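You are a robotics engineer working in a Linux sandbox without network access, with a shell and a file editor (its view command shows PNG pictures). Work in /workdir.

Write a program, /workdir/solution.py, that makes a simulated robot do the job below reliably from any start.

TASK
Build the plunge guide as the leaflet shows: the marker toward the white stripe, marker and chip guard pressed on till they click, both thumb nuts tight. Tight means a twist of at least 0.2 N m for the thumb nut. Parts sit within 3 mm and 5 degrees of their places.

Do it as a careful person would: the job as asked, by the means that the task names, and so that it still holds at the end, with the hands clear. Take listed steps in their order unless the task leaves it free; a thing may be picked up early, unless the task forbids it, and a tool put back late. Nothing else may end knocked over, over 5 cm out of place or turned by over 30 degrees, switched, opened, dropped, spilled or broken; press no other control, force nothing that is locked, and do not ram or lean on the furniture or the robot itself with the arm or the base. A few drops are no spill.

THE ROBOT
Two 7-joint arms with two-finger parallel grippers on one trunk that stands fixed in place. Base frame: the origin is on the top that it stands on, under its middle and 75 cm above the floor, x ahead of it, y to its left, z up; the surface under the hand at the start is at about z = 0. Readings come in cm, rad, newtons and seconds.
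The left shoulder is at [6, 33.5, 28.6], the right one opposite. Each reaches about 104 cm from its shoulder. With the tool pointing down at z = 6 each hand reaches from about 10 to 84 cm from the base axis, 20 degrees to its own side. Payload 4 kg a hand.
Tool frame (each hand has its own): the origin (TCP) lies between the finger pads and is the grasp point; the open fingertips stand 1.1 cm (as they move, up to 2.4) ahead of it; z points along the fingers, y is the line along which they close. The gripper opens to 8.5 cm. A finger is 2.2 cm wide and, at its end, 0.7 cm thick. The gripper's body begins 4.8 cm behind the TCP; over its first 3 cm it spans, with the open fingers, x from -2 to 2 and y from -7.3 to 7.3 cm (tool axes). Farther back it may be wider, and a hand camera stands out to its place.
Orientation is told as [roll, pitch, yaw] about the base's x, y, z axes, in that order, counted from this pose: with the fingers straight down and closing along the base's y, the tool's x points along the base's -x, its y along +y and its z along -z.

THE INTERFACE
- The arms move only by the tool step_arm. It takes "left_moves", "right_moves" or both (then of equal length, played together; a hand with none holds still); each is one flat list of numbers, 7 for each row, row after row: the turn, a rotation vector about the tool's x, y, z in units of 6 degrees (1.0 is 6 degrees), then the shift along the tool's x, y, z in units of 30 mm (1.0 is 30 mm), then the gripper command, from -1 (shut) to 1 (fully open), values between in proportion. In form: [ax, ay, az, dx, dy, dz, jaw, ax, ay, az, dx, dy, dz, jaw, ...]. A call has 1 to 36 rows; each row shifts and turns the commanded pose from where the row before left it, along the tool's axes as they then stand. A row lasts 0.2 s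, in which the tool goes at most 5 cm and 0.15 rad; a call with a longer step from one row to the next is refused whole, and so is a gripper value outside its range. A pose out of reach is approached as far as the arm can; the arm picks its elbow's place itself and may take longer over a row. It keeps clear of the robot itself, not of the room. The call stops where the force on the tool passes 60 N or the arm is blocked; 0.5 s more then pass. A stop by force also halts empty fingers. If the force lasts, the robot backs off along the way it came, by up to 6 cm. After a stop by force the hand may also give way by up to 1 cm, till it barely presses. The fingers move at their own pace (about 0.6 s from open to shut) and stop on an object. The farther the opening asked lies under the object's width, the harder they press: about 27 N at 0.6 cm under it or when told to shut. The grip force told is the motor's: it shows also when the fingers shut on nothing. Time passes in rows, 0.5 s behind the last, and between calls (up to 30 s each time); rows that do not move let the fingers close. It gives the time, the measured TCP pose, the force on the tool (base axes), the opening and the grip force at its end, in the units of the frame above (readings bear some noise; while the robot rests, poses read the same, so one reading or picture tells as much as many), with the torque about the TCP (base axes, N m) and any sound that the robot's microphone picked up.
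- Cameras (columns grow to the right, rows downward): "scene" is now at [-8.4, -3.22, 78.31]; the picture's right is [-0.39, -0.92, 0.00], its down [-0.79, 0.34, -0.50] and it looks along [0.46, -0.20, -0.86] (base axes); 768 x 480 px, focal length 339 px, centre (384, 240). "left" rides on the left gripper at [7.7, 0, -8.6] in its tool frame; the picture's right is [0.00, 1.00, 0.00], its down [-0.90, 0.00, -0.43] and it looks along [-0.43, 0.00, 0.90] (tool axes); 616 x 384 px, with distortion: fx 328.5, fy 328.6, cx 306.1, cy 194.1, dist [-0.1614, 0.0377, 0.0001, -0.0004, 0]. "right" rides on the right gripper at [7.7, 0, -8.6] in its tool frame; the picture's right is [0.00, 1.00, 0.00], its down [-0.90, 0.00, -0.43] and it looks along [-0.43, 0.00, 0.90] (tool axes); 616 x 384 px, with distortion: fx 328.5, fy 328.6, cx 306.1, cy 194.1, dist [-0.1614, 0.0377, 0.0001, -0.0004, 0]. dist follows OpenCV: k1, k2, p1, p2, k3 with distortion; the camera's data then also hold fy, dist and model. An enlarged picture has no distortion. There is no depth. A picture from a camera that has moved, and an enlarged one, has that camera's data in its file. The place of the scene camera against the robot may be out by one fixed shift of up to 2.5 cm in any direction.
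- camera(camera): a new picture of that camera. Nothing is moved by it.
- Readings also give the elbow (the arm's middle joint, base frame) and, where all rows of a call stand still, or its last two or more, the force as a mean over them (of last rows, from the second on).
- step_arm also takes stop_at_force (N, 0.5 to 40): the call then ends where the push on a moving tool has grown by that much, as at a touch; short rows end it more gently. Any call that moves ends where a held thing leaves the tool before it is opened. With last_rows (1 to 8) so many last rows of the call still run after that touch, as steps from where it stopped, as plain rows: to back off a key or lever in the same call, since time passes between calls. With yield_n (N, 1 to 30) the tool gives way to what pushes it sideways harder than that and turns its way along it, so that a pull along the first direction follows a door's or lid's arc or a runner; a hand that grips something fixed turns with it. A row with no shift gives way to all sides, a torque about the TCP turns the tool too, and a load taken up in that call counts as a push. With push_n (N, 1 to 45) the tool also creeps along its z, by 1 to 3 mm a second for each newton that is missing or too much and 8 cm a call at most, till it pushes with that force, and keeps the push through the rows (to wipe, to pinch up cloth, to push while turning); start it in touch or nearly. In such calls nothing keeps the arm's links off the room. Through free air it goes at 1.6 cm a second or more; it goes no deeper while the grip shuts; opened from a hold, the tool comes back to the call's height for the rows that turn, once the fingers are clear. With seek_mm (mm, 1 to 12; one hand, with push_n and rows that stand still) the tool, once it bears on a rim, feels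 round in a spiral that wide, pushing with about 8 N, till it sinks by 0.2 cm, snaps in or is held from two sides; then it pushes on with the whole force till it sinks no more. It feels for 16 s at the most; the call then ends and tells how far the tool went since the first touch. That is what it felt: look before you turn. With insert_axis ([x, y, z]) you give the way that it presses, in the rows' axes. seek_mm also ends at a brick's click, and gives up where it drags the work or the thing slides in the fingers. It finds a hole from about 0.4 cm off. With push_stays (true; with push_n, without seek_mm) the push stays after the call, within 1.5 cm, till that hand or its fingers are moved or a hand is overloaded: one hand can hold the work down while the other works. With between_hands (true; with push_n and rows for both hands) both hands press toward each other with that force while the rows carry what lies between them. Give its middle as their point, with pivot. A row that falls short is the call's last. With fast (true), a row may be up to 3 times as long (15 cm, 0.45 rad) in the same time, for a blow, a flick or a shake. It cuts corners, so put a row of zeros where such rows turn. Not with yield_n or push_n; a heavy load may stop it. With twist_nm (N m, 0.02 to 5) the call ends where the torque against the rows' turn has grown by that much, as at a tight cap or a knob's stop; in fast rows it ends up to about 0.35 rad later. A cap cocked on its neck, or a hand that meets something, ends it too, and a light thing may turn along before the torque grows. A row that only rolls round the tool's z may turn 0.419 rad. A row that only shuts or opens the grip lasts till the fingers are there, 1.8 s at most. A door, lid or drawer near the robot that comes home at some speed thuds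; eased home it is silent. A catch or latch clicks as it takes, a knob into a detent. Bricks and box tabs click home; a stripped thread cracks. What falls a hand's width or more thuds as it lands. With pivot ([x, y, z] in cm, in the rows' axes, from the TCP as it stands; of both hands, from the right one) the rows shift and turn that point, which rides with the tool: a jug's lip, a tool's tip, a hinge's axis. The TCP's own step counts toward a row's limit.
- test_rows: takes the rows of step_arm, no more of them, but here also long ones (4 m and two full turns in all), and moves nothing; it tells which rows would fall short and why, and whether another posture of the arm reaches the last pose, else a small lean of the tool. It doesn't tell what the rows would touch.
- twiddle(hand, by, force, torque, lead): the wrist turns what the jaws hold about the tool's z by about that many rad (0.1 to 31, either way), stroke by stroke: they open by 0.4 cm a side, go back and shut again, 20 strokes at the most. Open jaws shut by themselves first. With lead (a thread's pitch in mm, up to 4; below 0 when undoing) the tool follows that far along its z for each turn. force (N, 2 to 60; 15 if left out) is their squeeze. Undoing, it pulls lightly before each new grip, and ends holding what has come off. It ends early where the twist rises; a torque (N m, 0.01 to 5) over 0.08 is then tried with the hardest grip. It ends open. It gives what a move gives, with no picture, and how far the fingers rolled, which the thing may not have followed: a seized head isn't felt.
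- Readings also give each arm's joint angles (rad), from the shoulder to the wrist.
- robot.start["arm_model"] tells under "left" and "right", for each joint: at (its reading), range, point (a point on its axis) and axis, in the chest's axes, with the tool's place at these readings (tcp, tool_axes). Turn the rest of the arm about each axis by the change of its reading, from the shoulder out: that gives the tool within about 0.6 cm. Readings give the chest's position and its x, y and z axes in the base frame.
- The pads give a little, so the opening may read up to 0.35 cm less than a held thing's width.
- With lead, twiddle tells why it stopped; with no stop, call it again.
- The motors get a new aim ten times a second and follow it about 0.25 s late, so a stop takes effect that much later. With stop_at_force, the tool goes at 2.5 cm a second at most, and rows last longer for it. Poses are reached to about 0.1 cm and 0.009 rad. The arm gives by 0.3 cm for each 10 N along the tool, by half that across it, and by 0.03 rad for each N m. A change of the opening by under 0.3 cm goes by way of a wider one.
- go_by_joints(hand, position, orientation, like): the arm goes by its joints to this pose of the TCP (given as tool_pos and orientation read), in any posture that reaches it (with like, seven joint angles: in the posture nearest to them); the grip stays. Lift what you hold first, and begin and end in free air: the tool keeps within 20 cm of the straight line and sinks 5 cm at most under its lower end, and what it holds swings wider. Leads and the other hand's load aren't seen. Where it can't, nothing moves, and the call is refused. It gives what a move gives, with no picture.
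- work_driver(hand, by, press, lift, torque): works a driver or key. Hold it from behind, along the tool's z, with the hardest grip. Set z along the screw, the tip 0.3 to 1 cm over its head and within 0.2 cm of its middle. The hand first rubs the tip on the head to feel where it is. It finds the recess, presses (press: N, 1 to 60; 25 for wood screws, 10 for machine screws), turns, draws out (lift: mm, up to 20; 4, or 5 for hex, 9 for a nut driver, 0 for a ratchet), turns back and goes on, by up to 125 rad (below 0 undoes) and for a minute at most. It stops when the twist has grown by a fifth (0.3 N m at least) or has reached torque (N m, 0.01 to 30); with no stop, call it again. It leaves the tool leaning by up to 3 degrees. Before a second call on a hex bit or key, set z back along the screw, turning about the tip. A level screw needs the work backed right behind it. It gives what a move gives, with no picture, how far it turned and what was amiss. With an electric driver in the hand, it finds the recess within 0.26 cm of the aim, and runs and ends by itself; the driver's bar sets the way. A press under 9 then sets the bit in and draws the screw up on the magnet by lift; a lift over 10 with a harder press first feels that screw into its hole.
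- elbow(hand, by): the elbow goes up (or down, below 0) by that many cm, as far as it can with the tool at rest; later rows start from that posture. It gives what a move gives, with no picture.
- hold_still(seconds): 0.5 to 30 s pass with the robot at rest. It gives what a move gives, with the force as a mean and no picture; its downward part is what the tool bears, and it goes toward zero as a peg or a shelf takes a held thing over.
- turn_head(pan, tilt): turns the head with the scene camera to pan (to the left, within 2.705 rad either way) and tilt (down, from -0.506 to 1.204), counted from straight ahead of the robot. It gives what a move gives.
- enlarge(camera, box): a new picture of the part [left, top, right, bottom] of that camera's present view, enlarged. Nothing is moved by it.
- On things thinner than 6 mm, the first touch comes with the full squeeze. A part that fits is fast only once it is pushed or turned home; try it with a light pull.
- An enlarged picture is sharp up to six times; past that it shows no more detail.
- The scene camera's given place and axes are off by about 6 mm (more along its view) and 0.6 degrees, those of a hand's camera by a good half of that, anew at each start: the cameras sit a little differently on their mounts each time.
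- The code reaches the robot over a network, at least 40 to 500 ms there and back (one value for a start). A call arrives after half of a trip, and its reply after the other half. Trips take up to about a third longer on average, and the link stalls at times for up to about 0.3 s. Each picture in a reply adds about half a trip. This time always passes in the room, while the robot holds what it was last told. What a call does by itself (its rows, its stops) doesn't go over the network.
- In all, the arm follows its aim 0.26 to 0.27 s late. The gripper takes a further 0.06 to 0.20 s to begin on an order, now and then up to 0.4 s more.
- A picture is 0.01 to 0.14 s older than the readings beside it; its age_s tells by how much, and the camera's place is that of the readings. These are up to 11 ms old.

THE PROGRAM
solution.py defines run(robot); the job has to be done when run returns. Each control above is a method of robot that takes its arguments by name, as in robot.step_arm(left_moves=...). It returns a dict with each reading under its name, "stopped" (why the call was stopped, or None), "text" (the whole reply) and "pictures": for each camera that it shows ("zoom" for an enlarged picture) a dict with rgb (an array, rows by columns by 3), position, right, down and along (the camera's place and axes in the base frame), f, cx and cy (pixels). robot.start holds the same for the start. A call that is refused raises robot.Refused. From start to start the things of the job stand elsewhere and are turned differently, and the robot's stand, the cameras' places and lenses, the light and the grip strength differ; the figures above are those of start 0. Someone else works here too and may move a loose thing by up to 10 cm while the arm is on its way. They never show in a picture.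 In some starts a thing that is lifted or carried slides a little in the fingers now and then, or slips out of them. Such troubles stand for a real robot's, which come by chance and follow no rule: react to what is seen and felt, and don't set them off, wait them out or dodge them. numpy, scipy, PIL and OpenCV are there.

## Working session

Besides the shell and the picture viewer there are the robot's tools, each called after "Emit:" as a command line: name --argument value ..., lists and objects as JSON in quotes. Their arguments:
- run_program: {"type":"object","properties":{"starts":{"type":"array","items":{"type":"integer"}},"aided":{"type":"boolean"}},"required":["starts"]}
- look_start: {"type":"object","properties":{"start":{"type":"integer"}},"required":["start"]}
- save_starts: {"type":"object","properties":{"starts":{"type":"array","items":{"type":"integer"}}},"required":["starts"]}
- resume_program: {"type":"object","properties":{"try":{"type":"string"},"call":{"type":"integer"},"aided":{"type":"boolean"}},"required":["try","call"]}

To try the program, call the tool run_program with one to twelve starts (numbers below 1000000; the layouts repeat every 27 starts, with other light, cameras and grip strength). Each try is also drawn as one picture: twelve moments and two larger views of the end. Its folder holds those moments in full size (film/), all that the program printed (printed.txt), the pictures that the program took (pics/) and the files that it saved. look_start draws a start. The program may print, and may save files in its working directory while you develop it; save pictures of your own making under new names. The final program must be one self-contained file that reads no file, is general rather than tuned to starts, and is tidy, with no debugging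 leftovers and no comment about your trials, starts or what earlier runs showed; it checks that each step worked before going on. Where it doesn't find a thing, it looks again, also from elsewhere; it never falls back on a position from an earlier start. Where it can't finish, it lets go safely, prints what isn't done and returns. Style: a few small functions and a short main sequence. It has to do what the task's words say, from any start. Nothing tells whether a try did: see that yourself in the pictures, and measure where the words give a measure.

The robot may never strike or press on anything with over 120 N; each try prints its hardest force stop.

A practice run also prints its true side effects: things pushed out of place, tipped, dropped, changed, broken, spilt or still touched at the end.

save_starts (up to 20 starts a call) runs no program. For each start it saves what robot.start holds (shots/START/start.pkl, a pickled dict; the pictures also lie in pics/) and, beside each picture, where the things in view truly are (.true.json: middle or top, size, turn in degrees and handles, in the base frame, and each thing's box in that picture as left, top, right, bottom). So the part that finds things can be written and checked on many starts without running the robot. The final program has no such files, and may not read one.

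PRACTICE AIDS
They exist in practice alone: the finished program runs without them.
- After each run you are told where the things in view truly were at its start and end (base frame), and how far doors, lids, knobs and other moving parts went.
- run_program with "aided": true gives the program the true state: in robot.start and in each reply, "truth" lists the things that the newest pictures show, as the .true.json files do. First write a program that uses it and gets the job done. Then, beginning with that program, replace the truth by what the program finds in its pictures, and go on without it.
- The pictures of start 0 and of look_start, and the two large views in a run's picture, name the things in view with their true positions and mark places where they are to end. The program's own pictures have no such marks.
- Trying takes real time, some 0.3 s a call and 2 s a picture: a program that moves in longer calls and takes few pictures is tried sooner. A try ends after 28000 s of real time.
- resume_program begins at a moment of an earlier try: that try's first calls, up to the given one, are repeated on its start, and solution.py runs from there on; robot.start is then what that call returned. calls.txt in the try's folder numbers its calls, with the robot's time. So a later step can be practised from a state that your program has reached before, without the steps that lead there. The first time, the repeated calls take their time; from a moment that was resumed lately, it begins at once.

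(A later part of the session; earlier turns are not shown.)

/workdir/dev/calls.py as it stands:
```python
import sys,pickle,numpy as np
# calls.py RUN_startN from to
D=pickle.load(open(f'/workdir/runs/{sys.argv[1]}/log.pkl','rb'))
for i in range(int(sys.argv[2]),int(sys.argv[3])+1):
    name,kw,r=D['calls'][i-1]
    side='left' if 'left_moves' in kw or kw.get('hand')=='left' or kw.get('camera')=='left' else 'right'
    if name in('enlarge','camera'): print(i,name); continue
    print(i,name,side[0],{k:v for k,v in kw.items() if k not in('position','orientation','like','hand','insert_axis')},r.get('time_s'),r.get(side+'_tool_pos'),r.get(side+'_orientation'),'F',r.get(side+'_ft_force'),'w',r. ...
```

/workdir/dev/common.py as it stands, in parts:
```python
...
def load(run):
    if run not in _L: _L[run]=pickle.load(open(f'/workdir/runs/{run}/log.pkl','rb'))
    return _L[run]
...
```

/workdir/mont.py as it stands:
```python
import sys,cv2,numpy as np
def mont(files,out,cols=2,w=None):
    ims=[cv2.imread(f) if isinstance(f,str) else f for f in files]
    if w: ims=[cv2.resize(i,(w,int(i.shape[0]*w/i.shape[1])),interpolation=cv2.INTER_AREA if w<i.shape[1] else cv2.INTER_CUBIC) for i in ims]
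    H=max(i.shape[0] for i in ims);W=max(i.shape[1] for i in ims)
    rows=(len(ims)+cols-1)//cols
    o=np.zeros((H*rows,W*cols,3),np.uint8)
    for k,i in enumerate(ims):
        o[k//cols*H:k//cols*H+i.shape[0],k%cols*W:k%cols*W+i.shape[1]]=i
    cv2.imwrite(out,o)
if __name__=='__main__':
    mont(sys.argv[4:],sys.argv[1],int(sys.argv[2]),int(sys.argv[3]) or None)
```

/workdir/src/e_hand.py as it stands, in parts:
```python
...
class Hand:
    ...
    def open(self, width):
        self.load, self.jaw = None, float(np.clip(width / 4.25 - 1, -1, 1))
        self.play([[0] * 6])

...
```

```bash
cd /workdir; python3 dev/story.py 022 30 | cut -c1-170 | sed -n 1,36p; grep -n "missed the thumb nut" runs/022_start30/log.txt | head -4
```

```text
== 022_start30
   54 RELEASE the fingers missed the drill bush
      found #35 drill bush 0.90 [ 6.9 13.57 0. ] p0 true-off [-0.1 0.17 0. ] tilt 0
   65 plan drill bush done right 0 cost 4.4 via None
   205 DROP marker [ 14.3 -12. 16.2]
   206 RELEASE the marker slipped out
      found #84 marker 0.92 [ 15.17 -11.88 0.8 ] p87 true-off [-0.1 0.09 0. ] tilt 86
   216 plan marker done left 40 cost 12.5 via [20. -9.933 0. ]
   221 plan marker done left 50 cost 15.1 via [20. -9.933 0. ]
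   241 plan marker done right 0 cost 1.3 via None
   353 DROP thumb nut [25.3 9.6 21. ]
   354 RELEASE the thumb nut slipped out
      found #140 thumb nut 0.93 [29.72 6.95 1.35] p90 true-off [-0.12 0.03 0.05] tilt 90
   364 plan thumb nut done left 82 cost 5.8 via [28. -9.033 1.35 ]
   373 RELEASE the fingers missed the thumb nut
      found #152 thumb nut 0.95 [29.87 7.23 1.35] p90 true-off [-0.07 -0.03 0.05] tilt 90
   384 plan thumb nut done right 86 cost 8.0 via [28. -9.033 1.35 ]
   393 RELEASE the fingers missed the thumb nut
      found #164 thumb nut 0.91 [30.15 7.64 1.35] p90 true-off [-0.02 0.04 0.05] tilt 90
   404 plan thumb nut done left 90 cost 8.0 via [28. -9.033 1.35 ]
   413 RELEASE the fingers missed the thumb nut
      found #177 thumb nut 0.94 [30.21 7.58 1.35] p90 true-off [-0.06 -0.01 -0.05] tilt 90
   424 plan thumb nut done left 90 cost 9.9 via [28. -9.033 1.35 ]
   433 RELEASE the fingers missed the thumb nut
      found #188 thumb nut 0.92 [30.45 7.42 1.35] p90 true-off [-0.04 0.04 0.05] tilt 90
   444 plan thumb nut done right 90 cost 9.9 via [28. -9.033 1.35 ]
   453 RELEASE the fingers missed the thumb nut
      found #200 thumb nut 0.89 [30.21 7.6 1.35] p90 true-off [-0.05 0. -0.05] tilt 90
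   464 plan thumb nut done right 90 cost 12.1 via [28. -9.033 1.35 ]
   473 RELEASE the fingers missed the thumb nut
      found #212 thumb nut 0.93 [30.41 7.74 1.35] p90 true-off [-0.07 -0.04 0.05] tilt 90
   484 plan thumb nut done left 90 cost 12.2 via [28. -9.033 1.35 ]
   494 RELEASE the fingers missed the thumb nut
      found #224 thumb nut 0.93 [29.99 7.61 1.35] p90 true-off [-0.11 -0.04 0.05] tilt 90
   505 plan thumb nut done right 90 cost 14.2 via [28. -9.033 1.35 ]
   515 RELEASE the fingers missed the thumb nut
228:[373 689s] take left thumb nut TROUBLE the fingers missed the thumb nut
229:[373 689s] RELEASE the fingers missed the thumb nut
244:[393 741s] take right thumb nut TROUBLE the fingers missed the thumb nut
245:[393 741s] RELEASE the fingers missed the thumb nut
```

```bash
cd /workdir; python3 dev/story.py 022 29 31 32 | cut -c1-150 | head -70; cat dev/sf.py dev/common.py | head -80
```

```text
== 022_start29
   185 DROP marker [21.8 -9.2 12.1]
   186 RELEASE the marker slipped out
      found #72 marker 0.85 [ 15.7 -30.8 0.8] p87 true-off [-0.01 -0.14 0. ] tilt 86
   196 plan marker done right 50 cost 12.1 via [36. -7.615 0. ]
   216 plan marker done left 0 cost 2.6 via None
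   232 SLID [0.01 0.01 0.25] [0.1 0. 0. ]
   237 press left done 8 z 11.75
   280 > go_by_joints heard: thud, thud | stopped (left hand): the held thing left the tool
   280 RELEASE the spindle slipped out
      found #112 spindle 0.67 [33.42 16.98 0.33] p85 true-off [-0.16 -0.19 -0.06] tilt 85
   296 plan spindle done right 40 cost 9.5 via None
   316 SLID [ 0.23 0. -0.33] [-0. -1.1 -0. ]
   330 RELEASE the spindle isn't seen in its place
      found #158 spindle 0.78 [23.09 -1.44 2.5 ] p1 true-off [-0.24 0.18 0. ] tilt 0
   382 DROP thumb nut [25.9 -1.1 17.7]
   383 RELEASE the thumb nut slipped out
      found #173 thumb nut 0.85 [37.99 11.5 0.72] p53 true-off [-0.04 -0.03 0.06] tilt 53
   393 plan thumb nut done right 53 cost 3.1 via [ 35.49 -11.105 0.723]
   402 RELEASE the fingers missed the thumb nut
      found #185 thumb nut 0.98 [37.58 12.01 0. ] p0 true-off [-0.02 0.01 0. ] tilt 0
   413 plan thumb nut done right 30 cost 12.0 via [ 36. -11.615 0. ]
   431 plan thumb nut done left 0 cost 4.0 via None
   452 press left done 5 z 19.76
   453 press left done 5 z 19.73
   479 press left done 5 z 19.82
   480 press left done 5 z 19.78
   492 END real 1568
== 022_start31
   95 DROP drill bush [23.4 16.4 15.9]
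   96 RELEASE the drill bush slipped out
      found #67 drill bush 0.67 [21.35 20.43 2.64] p72 true-off [0.71 0.05 0.09] tilt 104
   111 plan drill bush done left 90 cost 13.2 via [39.01 49.392 1.35 ]
   117 plan drill bush done left 90 cost 11.9 via [44. 45.002 1.35 ]
   123 plan drill bush done left 90 cost 19.9 via [44. 45.002 1.35 ]
   138 SLID [ 0.4 -0.07 0.01] [-0.1 0.2 -3.3]
   143 plan drill bush done left 40 cost 16.9 via [26. 0.402 0. ]
   147 plan drill bush done right 50 cost 16.3 via [26. 0.402 0. ]
   169 plan drill bush done right 0 cost 8.4 via None
   333 DROP marker [16.6 11.3 17.5]
   334 RELEASE the marker slipped out
      found #162 marker 0.91 [ 8.78 -9.43 0.8 ] p87 true-off [ 0.3 -0.23 0. ] tilt 86
   346 plan marker done left 90 cost 7.3 via [22. 0.074 0.799]
   368 plan marker done left 40 cost 16.6 via [22. 0.402 0. ]
   380 SLID [ 0.08 -0.05 0.17] [ 0. -1.6 -0.5]
   385 plan marker done right 0 cost 0.6 via None
   410 press right done 8 z 11.96
   537 press right done 5 z 19.70
   538 press right done 5 z 19.62
   562 press right done 5 z 19.68
   563 press right done 5 z 19.64
   569 END real 1665
== 022_start32
   226 DROP marker [26.4 0.5 17.6]
   227 RELEASE the marker slipped out
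      found #95 marker 0.90 [34.84 7.68 0.8 ] p87 true-off [ 0.05 -0.19 0. ] tilt 86
   241 plan marker done left 40 cost 11.9 via [22. 0.345 0. ]
   263 plan marker done right 0 cost 2.6 via None
   371 DROP thumb nut [30.9 3.9 8. ]
   372 RELEASE the thumb nut slipped out
      found #146 thumb nut 0.95 [30.66 4.06 0. ] p0 true-off [-0.04 -0.14 0. ] tilt 0
   383 plan thumb nut done left 0 cost 2.5 via None
   399 SLID [-0. -0. -0.14] [-0. 0. 0.]
   404 press left done 5 z 19.95
   405 press left done 5 z 19.92
   430 press right done 5 z 19.79
   431 press right done 5 z 19.75
   437 END real 1191
exec(open('/workdir/dev/common.py').read())
ims=[]; re='-r' in sys.argv
for a in sys.argv[1:]:
    if a[0]=='-': continue
    if '_' in a: run=a
    elif a[0]=='p': ims.append(overlay(pic(run,int(a[1:])),label=a))
    else: ims.append(showfit(run,int(a),refit=re))
mont(ims,'/tmp/a.png',3 if len(ims)>4 else 2)
import sys,time,pickle,glob,os,json
sys.path.insert(0,'/workdir'); sys.path.insert(0,'/workdir/dev')
from mont import mont
for f in sorted(glob.glob('/workdir/src/*.py')): exec(compile(open(f).read().replace('self.edges = np.vstack','self.groups = self.edges; self.edges = np.vstack'),f,'exec'))
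NM={'plunge guide base':'base','green spring':'spring','guide carriage':'carriage','flanged bearing':'bearing','drill spindle':'spindle','guide bridge':'bridge','tracking marker':'marker','spindle stand':'stand'}
def tpose(t):
    n=NM.get(t['name'],t['name']); T=pose(*t['centre'][:2],t['foot_top_z'][0],np.radians(t['yaw']))
    return n,(T@pose(y=1.6) if n=='carriage' else T)
def world(L):
    d={}
    for l in L:
        for t in l['truth'] or []: d[(t['name'],tuple(np.round(t['centre'])))]=t
    return [tpose(t) for t in d.values()]
def bgr(rgb): return cv2.cvtColor(rgb,cv2.COLOR_RGB2BGR)
np.set_printoptions(precision=3,suppress=True,linewidth=160)
class H:
    def __init__(s,l,mount=None): s.at=l['at']; s.width=l['width']; s.mount=l['mount'] if mount is None else mount; s.side=l['side']; s.calibrated=True
_L={}
def load(run):
    if run not in _L: _L[run]=pickle.load(open(f'/workdir/runs/{run}/log.pkl','rb'))
    return _L[run]
def pic(run,n,mount=None):
    l=load(run)['pics'][n]; return Picture({**l['pic'],'rgb':cv2.imdecode(l['pic']['rgb'],1)},H(l,mount))
def overlay(p,edges=None,T=None,solids=None,k=1.,label="",guess=None):
    im=cv2.resize(bgr(np.clip(255*(p.rgb/255)**.7,0,255).astype('u1')),None,fx=k,fy=k,interpolation=cv2.INTER_CUBIC)
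    if edges is not None:
        e=p.shown(edges,T if guess is None else guess,solids)
        for u in p.trace(e,T)[0]: cv2.circle(im,tuple(int(v) for v in np.round(((u+.5)*k-.5)*8)),9,(0,255,255) ,-1,cv2.LINE_AA,3)
    cv2.putText(im,label,(4,16),0,.55,(255,0,255),2); return im
def showfit(run,i,k=1.,refit=False):
    f=load(run)['fits'][i]; p=pic(run,f['pics'][0],f['mount']); e=f.get('edges',KINDS[f['name']].edges); T,sh=f['T'],f['share']
    if refit: T,sh=fit(p,e,f['guess'],f['pivot'],f['spread'],f['solids'],*f['a'],**f['k'])
    return overlay(p,e,T,f['solids'],k,f"{run[-3:]}#{i} {f['name']} {sh:.2f}",f["guess"])
```

```bash
cd /workdir; python3 dev/calls.py 022_start30 366 374 | cut -c1-170;  python3 dev/calls.py 022_start30 388 394 | cut -c1-170; python3 dev/calls.py 022_start30 409 413 | cut -c1-170; python3 dev/calls.py 022_start29 398 402 | cut -c1-170; sed -n 222,228p runs/022_start30/log.txt | cut -c1-170; python3 dev/sf.py 022_start30 140 143 144 152 155 156
```

```text
366 step_arm l {'left_moves': 1} 677.2 [32.29, 30.01, 42.0] [-0.005, 0.202, 3.141] F [-0.7, 0.5, 0.8] w 3.85 0.1 
367 go_by_joints l {} 680.2 [31.3, 5.94, 12.38] [0.001, -0.3, 3.038] F [0.5, -0.2, 0.5] w 3.85 0.0 
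368 enlarge
369 enlarge
370 step_arm l {'left_moves': 2} 684.8 [31.42, 6.08, 6.64] [0.002, -0.3, 3.03] F [0.4, -1.0, -0.2] w 3.85 0.2 
371 step_arm l {'left_moves': 5, 'stop_at_force': 6} 686.5 [31.55, 5.97, 4.53] [-0.005, -0.302, 3.032] F [0.1, 0.4, -0.3] w 3.85 0.1 
372 step_arm l {'left_moves': 1} 687.4 [31.53, 6.06, 4.43] [0.003, -0.299, 3.03] F [-0.6, 0.1, -0.5] w 3.85 0.0 
373 step_arm l {'left_moves': 1} 688.6 [31.71, 5.82, 4.84] [0.009, -0.295, 3.028] F [1.1, -3.0, 8.6] w 0.0 33.0 
374 step_arm l {'left_moves': 1} 690.2 [31.7, 5.81, 4.85] [0.011, -0.295, 3.028] F [0.3, -0.5, -0.4] w 1.0 0.0 
388 enlarge
389 enlarge
390 step_arm r {'right_moves': 2} 737.3 [31.43, 6.27, 6.65] [0.003, -0.302, -3.119] F [0.0, -0.6, -0.7] w 3.56 0.1 
391 step_arm r {'right_moves': 5, 'stop_at_force': 6} 739.0 [31.49, 6.46, 4.43] [0.004, -0.302, -3.121] F [-0.1, 0.1, 0.3] w 3.56 0.0 
392 step_arm r {'right_moves': 1} 739.9 [31.49, 6.44, 4.42] [-0.009, -0.295, -3.106] F [0.5, 0.4, 0.7] w 3.56 0.1 
393 step_arm r {'right_moves': 1} 741.1 [31.54, 6.45, 4.49] [-0.009, -0.293, -3.108] F [1.3, 0.0, 0.5] w 1.19 42.8 
394 step_arm r {'right_moves': 1} 742.2 [31.45, 6.42, 4.47] [-0.009, -0.293, -3.108] F [-0.6, -0.6, 0.0] w 2.1 0.1 
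409 enlarge
410 step_arm l {'left_moves': 2} 787.8 [30.9, 6.75, 6.7] [0.003, -0.005, -3.107] F [0.2, 0.2, -0.4] w 2.98 0.0 
411 step_arm l {'left_moves': 5, 'stop_at_force': 6} 789.5 [30.89, 6.76, 4.42] [0.0, 0.003, -3.114] F [-0.6, -0.4, 1.4] w 2.98 0.0 
412 step_arm l {'left_moves': 1} 790.4 [30.9, 6.74, 4.44] [0.002, 0.003, -3.114] F [-0.9, 0.7, 0.7] w 2.98 0.1 
413 step_arm l {'left_moves': 1} 791.6 [30.93, 6.66, 4.57] [-0.003, 0.003, -3.108] F [0.3, 0.0, 3.3] w 1.25 43.1 
398 enlarge
399 step_arm r {'right_moves': 2} 720.3 [36.92, 12.12, 6.75] [0.002, 0.004, 0.122] F [0.1, 0.5, 0.6] w 4.16 0.1 
400 step_arm r {'right_moves': 5, 'stop_at_force': 6} 722.0 [36.92, 11.9, 4.53] [0.002, 0.004, 0.122] F [0.9, 1.0, -0.3] w 4.16 0.0 
401 step_arm r {'right_moves': 1} 722.8 [37.07, 12.07, 4.45] [-0.007, -0.005, 0.122] F [0.1, -0.5, -0.3] w 4.16 0.1 
402 step_arm r {'right_moves': 1} 724.2 [37.08, 12.06, 4.43] [-0.007, -0.005, 0.113] F [0.0, 0.0, 0.3] w 0.03 21.8 
[364 647s] plan thumb nut done left 82 cost 5.8 via [28.    -9.033  1.35 ] cpu 19.8
[368 680s]   fit#144 thumb nut l 0.95 at [29.85  6.97  1.35] p90 d [ 0.   -0.02 -0.04] [ 0.2  0.  -0. ] true-off [0.01 0.04 0.05] tilt 90
[369 680s]   fit#145 thumb nut l 0.90 at [29.84  6.97  1.35] p90 d [ 0.   -0.    0.03] [ 0.3 -0.  -0. ] true-off [0.   0.04 0.05] tilt 90
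[369 680s]   fit#146 thumb nut l 0.90 at [29.84  6.97  1.35] p90 d [0.   0.02 0.02] [ 1.9  0.  -0. ] true-off [0.   0.04 0.05] tilt 90
[369 680s]   fit#147 thumb nut l 0.49 at [30.18  5.7   0.72] p53 d [-0.    0.12 -0.01] [ 4.3 -0.  -3.2] true-off [-0.73 -0.28 -0.04] tilt 90
[369 680s]   fit#148 thumb nut l 0.60 at [30.8   4.78  1.35] p90 d [ 0.   -0.03 -0.  ] [-0.8  0.   0. ] true-off [ 0.25 -0.49  0.05] tilt 90
[373 689s] take left thumb nut TROUBLE the fingers missed the thumb nut
```

View /tmp/a.png

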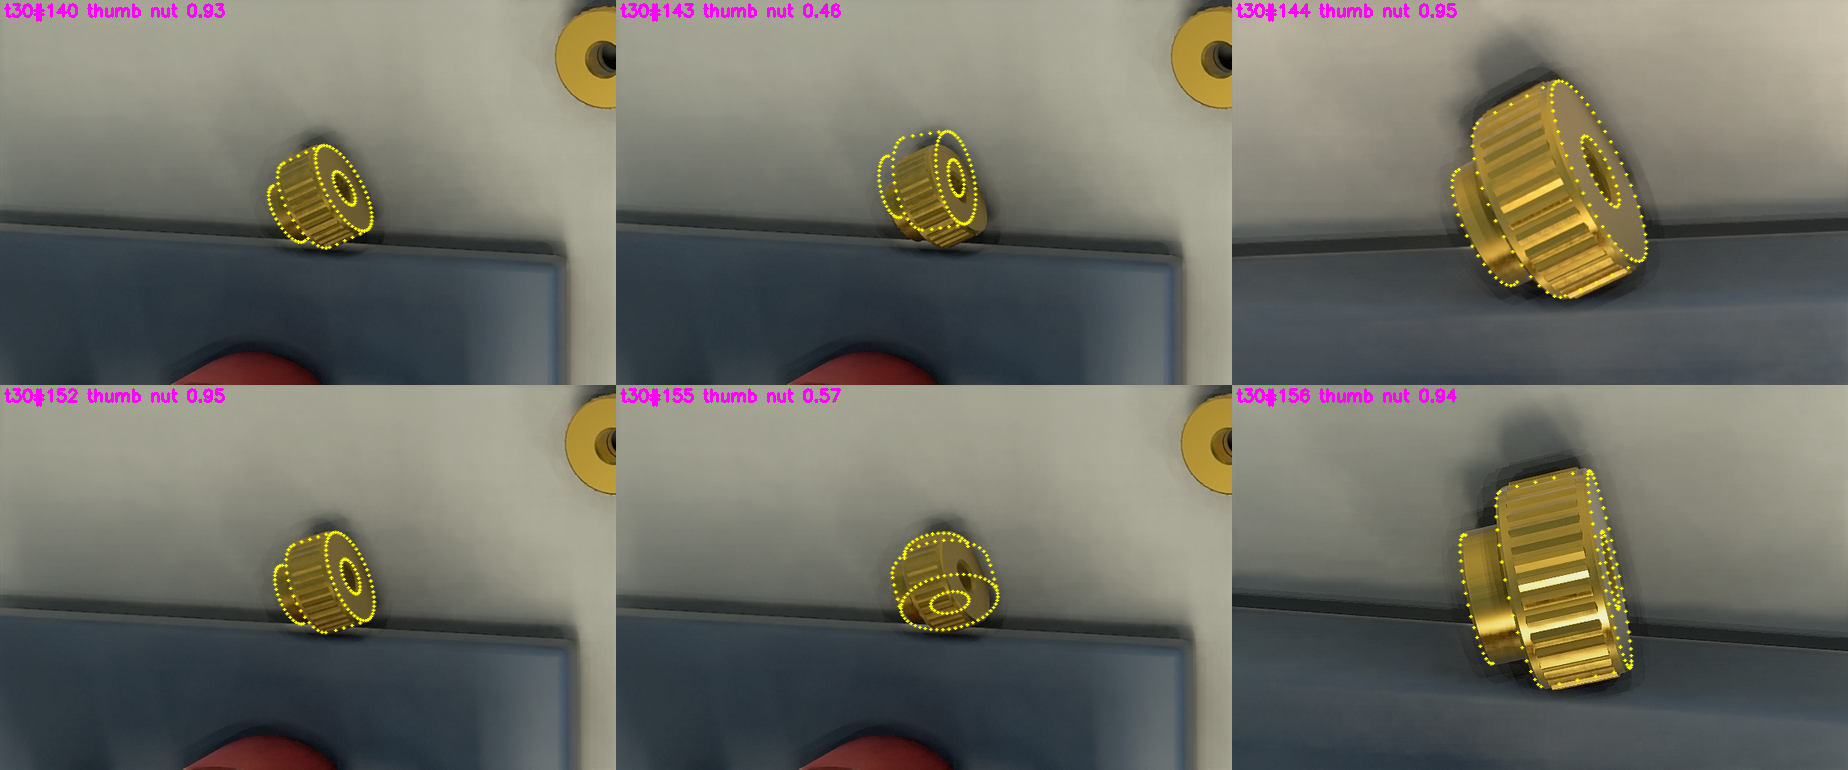

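```bash
cd /workdir; python3 dev/story.py 022 35 | cut -c1-150 | head -64;  python3 dev/story.py 022 33 34| cut -c1-150 | grep -v "wasn't found" | head -50
```

```text
== 022_start35
   93 press right done 8 z 5.22
   188 RELEASE the left arm has no free way
   206 plan marker done right 0 cost 1.4 via None
   267 DROP spindle [25.9 15.9 13.7]
   268 RELEASE the spindle slipped out
      found #104 spindle 0.68 [25.35 17.43 0.39] p86 true-off [ 0.12 0.01 -0.06] tilt 85
   284 plan spindle done right 80 cost 6.1 via [26. 9.199 0.399]
   299 SLID [-0.26 -0.07 -0.2 ] [-0.3 6.9 -0. ]
   303 plan spindle done right 60 cost 16.1 via None
   307 plan spindle done right 60 cost 23.5 via None
   316 RELEASE the spindle isn't well in the fingers
      found #146 spindle 0.75 [26.24 8.56 0.39] p86 true-off [-0.18 0.34 -0.56] tilt 98
   332 plan spindle done left 90 cost 12.0 via [22. -8.442 0.399]
   338 plan spindle done right 90 cost 17.1 via [22. -8.442 0.399]
   359 plan spindle done left 60 cost 17.6 via None
   405 DROP bridge [27.3 -8.4 12. ]
   406 RELEASE the bridge slipped out
      found #182 bridge 0.84 [26.85 -9.1 0. ] p0 true-off [0.05 0. 0. ] tilt 0 yaw 179.6
   416 plan bridge done left 17 cost 4.9 via [ 18. -15.622 0. ]
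   424 RELEASE the fingers don't get down to the bridge
      found #194 bridge 0.86 [26.87 -9.1 0. ] p0 true-off [-0.03 -0. 0. ] tilt 0 yaw 179.6
   435 plan bridge done left 0 cost 7.1 via [ 18. -15.622 0. ]
   443 RELEASE the fingers don't get down to the bridge
      found #206 bridge 0.87 [26.88 -9.12 0. ] p0 true-off [-0.02 -0.02 0. ] tilt 0 yaw 179.7
   454 plan bridge done right 17 cost 7.8 via [ 18. -15.622 0. ]
   462 RELEASE the fingers don't get down to the bridge
      found #219 bridge 0.82 [26.86 -9.1 0. ] p0 true-off [-0.04 0. 0. ] tilt 0 yaw 179.6
   473 plan bridge done left 17 cost 9.7 via [ 18. -15.622 0. ]
   481 RELEASE the fingers don't get down to the bridge
      found #231 bridge 0.83 [26.88 -9.13 0. ] p0 true-off [-0.02 -0.03 0. ] tilt 0 yaw -0.2
   492 plan bridge done right 17 cost 10.6 via [ 18. -15.622 0. ]
   500 RELEASE the fingers don't get down to the bridge
      found #243 bridge 0.81 [26.88 -9.11 0. ] p0 true-off [-0.02 -0.01 0. ] tilt 0 yaw 179.7
   511 plan bridge done left 0 cost 11.7 via [ 18. -15.622 0. ]
   517 plan bridge done right 34 cost 13.4 via [ 18. -15.622 0. ]
   528 RELEASE the fingers missed the bridge
      found #259 bridge 0.84 [27.12 -8.57 0. ] p0 true-off [0.02 0.03 0. ] tilt 0 yaw 179.7
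   539 plan bridge done left 17 cost 12.9 via [ 18. -15.622 0. ]
   547 RELEASE the fingers don't get down to the bridge
      found #271 bridge 0.82 [27.12 -8.59 0. ] p0 true-off [0.02 0.01 0. ] tilt 0 yaw -0.2
   558 plan bridge done right 17 cost 14.1 via [ 18. -15.622 0. ]
   566 RELEASE the fingers don't get down to the bridge
      found #283 bridge 0.75 [27.11 -8.58 0. ] p0 true-off [0.01 0.02 0. ] tilt 0 yaw 179.9
   577 plan bridge done left 17 cost 17.1 via [ 18. -15.622 0. ]
   585 RELEASE the fingers don't get down to the bridge
      found #295 bridge 0.77 [27.12 -8.58 0. ] p0 true-off [0.02 0.02 0. ] tilt 0 yaw 179.9
   596 plan bridge done left 34 cost 21.3 via [ 18. -15.622 0. ]
   606 RELEASE the fingers missed the bridge
      found #307 bridge 0.85 [28.71 -8.87 0. ] p0 true-off [0.01 0.03 0. ] tilt 0 yaw 179.8
   617 plan bridge done left 0 cost 25.8 via [ 18. -15.622 0. ]
   635 plan bridge done right 20 cost 15.6 via None
   677 DROP thumb nut [27.6 -4.1 17.6]
   678 RELEASE the thumb nut slipped out
      found #337 thumb nut 0.89 [30.76 -3.93 3.6 ] p180 true-off [ 0.06 -0.03 0. ] tilt 180
   688 plan thumb nut done left 130 cost 19.5 via [ 24.9 -15.622 1.35 ]
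   696 RELEASE the fingers don't get down to the thumb nut
      found #380 thumb nut 0.88 [30.65 -3.99 3.6 ] p180 true-off [ 0.05 -0.09 0. ] tilt 180
   750 plan thumb nut done left 140 cost 16.2 via [ 23.1 -19.622 1.35 ]
   772 plan thumb nut done left 50 cost 17.0 via [ 26. -15.622 0. ]
   779 RELEASE the thumb nut isn't where it was
      found #410 thumb nut 0.82 [ 23.17 -17.35 1.35] p90 true-off [-0.03 -0.04 -0.05] tilt 90
   803 plan thumb nut done left 50 cost 19.0 via [ 26. -15.622 0. ]
   819 SLID [ 0.07 -0. -0.05] [-0. 2. 0.1]
== 022_start33
   148 DROP spring [23.5 31.2 16.4]
   149 RELEASE the spring slipped out
      found #62 spring 0.91 [10.14 40.57 1.12] p90 true-off [-0.26 -0.16 -0.08] tilt 90
   159 plan spring done left 40 cost 10.8 via [16. -6.243 0. ]
   182 plan spring done right 0 cost 3.8 via None
   324 > step_arm the left tool went since the first touch: [-0.15, 0.0, -1.35] | stopped in row 5 (left hand): it sank and bears again, or is held fr
   324 press left done 12 z 12.89
   366 DROP bridge [27.4 4.5 11.9]
   367 RELEASE the bridge slipped out
      found #190 bridge 0.62 [27.36 5.95 1. ] p0 true-off [-0.04 0.25 0.2 ] tilt 32 yaw -0.0
   408 plan bridge done left 0 cost 6.8 via [16. -4.243 0. ]
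   413 RELEASE the bridge isn't where it was
      found #220 bridge 0.63 [27.3 6.01 1. ] p0 true-off [-0.1 0.31 0.2 ] tilt 32 yaw -179.9
      found #359 bridge 0.62 [27.33 6.01 1. ] p0 true-off [-0.07 0.31 0.2 ] tilt 32 yaw 0.1
      found #540 bridge 0.62 [27.31 5.89 1. ] p0 true-off [-0.09 0.19 0.2 ] tilt 32 yaw 0.0
      found #676 bridge 0.65 [27.36 5.97 1. ] p0 true-off [-0.04 0.27 0.2 ] tilt 32 yaw -0.1
      found #758 bridge 0.62 [27.33 5.67 1. ] p0 true-off [-0.07 -0.03 0.2 ] tilt 32 yaw -179.9
      found #897 bridge 0.61 [27.32 6.02 1. ] p0 true-off [-0.08 0.32 0.2 ] tilt 32 yaw -179.9
      found #1017 bridge 0.61 [27.31 6.04 1. ] p0 true-off [-0.09 0.34 0.2 ] tilt 32 yaw -179.9
      found #1208 bridge 0.65 [27.35 5.94 1. ] p0 true-off [-0.05 0.24 0.2 ] tilt 32 yaw 0.0
      found #1289 bridge 0.60 [27.3 6.04 1. ] p0 true-off [-0.1 0.34 0.2 ] tilt 32 yaw -179.9
      found #1424 bridge 0.62 [27.31 6.05 1. ] p0 true-off [-0.09 0.35 0.2 ] tilt 32 yaw 0.1
      found #1605 bridge 0.60 [27.36 5.91 1. ] p0 true-off [-0.04 0.21 0.2 ] tilt 32 yaw -0.0
      found #1876 bridge 0.61 [27.34 5.92 1. ] p0 true-off [-0.06 0.22 0.2 ] tilt 32 yaw -0.1
   1265 RELEASE the bridge can't be fitted
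   1267 END real 6419
== 022_start34
   140 DROP spring [23.1 -7.3 14.9]
   141 RELEASE the spring slipped out
      found #56 spring 0.90 [13.13 17.65 1.12] p90 true-off [-0.09 -0.02 0.02] tilt 90
   151 plan spring done right 90 cost 4.9 via [31.821 3.682 1.12 ]
   170 plan spring done right 50 cost 12.5 via [34. 3.503 0. ]
   174 plan spring done left 50 cost 12.9 via [34. 3.503 0. ]
   188 SLID [-0.03 0.01 0.34] [ 0.1 -0.1 -0. ]
   193 plan spring done left 0 cost 5.3 via None
   208 SLID [-0.16 -0.01 0.08] [-0.1 1.2 0. ]
   214 press left done 12 z 13.49
   214 lower left done False off [-0.04 -0.12 5.23] (4.8,)
   220 SLID [-0.21 -0. 0.08] [-0.1 2.3 0. ]
   226 press left done 12 z 13.45
   226 lower left done False off [ 0.03 -0.29 5.26] (4.8,)
   233 SLID [-0.14 0. 0.06] [-0. 1.9 0. ]
   240 press left done 12 z 13.43
   240 lower left done False off [ 0. -0.16 5.3 ] (4.8,)
   240 RELEASE the spring doesn't go home
   245 SLID [-0.18 -0. 0.06] [0. 2. 0.]
   257 plan spring done right 0 cost 6.0 via None
   375 DROP spindle [32. -8.6 11. ]
   376 RELEASE the spindle slipped out
```

```bash
cd /workdir; python3 dev/calls.py 022_start35 419 424 | cut -c1-170;  python3 dev/calls.py 022_start35 442 443 | cut -c1-170; python3 dev/calls.py 022_start35 461 462 | cut -c1-170;python3 dev/calls.py 022_start35 526 528 | cut -c1-170; python3 dev/calls.py 022_start35 694 696 | cut -c1-170; python3 dev/story.py 022 35 | cut -c1-150 | sed -n 64,80p; python3 dev/sf.py 022_start35 182 186 198 337 022_start33 190 022_start34 p$(python3 -c "
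import pickle;D=pickle.load(open('runs/022_start34/log.pkl','rb'));print(next(i for i,p in enumerate(D['pics']) if p['call']>377))")
```

```text
419 go_by_joints l {} 818.3 [26.9, -9.2, 14.21] [-0.004, -0.302, 1.967] F [-0.3, 0.4, -0.7] w 4.58 0.1 
420 step_arm l {'left_moves': 1} 819.2 [26.96, -9.27, 11.21] [0.005, -0.304, 1.965] F [0.5, 0.6, -0.3] w 4.58 0.1 
421 enlarge
422 enlarge
423 step_arm l {'left_moves': 2} 826.4 [26.66, -8.93, 5.19] [-0.002, -0.299, 1.967] F [-0.8, -0.3, 0.1] w 4.58 0.0 
424 step_arm l {'left_moves': 4, 'stop_at_force': 6} 828.1 [26.89, -9.26, 3.56] [-0.004, -0.296, 1.969] F [-0.6, 0.6, 1.2] w 4.6 0.0 stopped in row 4 (left hand): the for
442 step_arm l {'left_moves': 2} 885.1 [27.26, -9.65, 5.35] [0.0, -0.002, 2.236] F [-0.6, -0.4, 0.7] w 4.58 0.1 
443 step_arm l {'left_moves': 6, 'stop_at_force': 6} 887.2 [27.25, -9.69, 3.37] [0.0, -0.002, 2.236] F [0.5, 0.3, 0.2] w 4.58 0.3 stopped in row 6 (left hand): the force 
461 step_arm r {'right_moves': 2} 944.4 [27.0, -9.19, 5.26] [-0.003, -0.298, 1.969] F [0.4, -0.9, 0.1] w 4.6 0.0 
462 step_arm r {'right_moves': 5, 'stop_at_force': 6} 946.2 [26.82, -9.26, 3.57] [-0.005, -0.297, 1.967] F [-0.2, -1.2, 0.7] w 4.6 0.1 stopped in row 5 (right hand): the 
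526 step_arm r {'right_moves': 4, 'stop_at_force': 6} 1167.0 [27.43, -9.5, 3.63] [0.0, -0.597, 2.225] F [0.1, 0.5, 0.8] w 4.61 0.1 
527 step_arm r {'right_moves': 1} 1167.8 [27.44, -9.73, 3.59] [-0.005, -0.599, 2.229] F [0.2, 1.0, 2.4] w 4.61 0.9 
528 step_arm r {'right_moves': 1} 1169.0 [27.39, -9.85, 3.76] [0.004, -0.601, 2.225] F [-1.4, -0.4, 7.8] w 0.0 34.7 
694 enlarge
695 step_arm l {'left_moves': 2} 1565.0 [31.63, -2.65, 7.74] [-0.01, -0.868, -2.046] F [5.8, 0.6, 4.5] w 3.9 0.0 
696 step_arm l {'left_moves': 7, 'stop_at_force': 6} 1566.1 [31.61, -2.59, 7.37] [-0.012, -0.868, -2.047] F [3.3, 2.1, -0.2] w 3.9 0.0 stopped in row 2 (left hand): the f
   819 SLID [ 0.07 -0. -0.05] [-0. 2. 0.1]
   824 plan thumb nut done right 0 cost 2.8 via None
   846 press right done 5 z 20.15
   847 press right done 5 z 20.12
   865 RELEASE the base isn't where it was
   899 plan thumb nut done right 0 cost 2.2 via None
   912 RELEASE the base isn't where it was
   946 plan thumb nut done left 0 cost 4.1 via None
   958 RELEASE the base isn't where it was
   1028 plan thumb nut done right 0 cost 4.2 via None
   1041 RELEASE the base isn't where it was
   1111 plan thumb nut done left 0 cost 6.1 via None
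   1124 RELEASE the base isn't where it was
   1194 plan thumb nut done right 0 cost 6.2 via None
   1207 RELEASE the base isn't where it was
   1277 plan thumb nut done left 0 cost 8.1 via None
   1290 RELEASE the base isn't where it was
```

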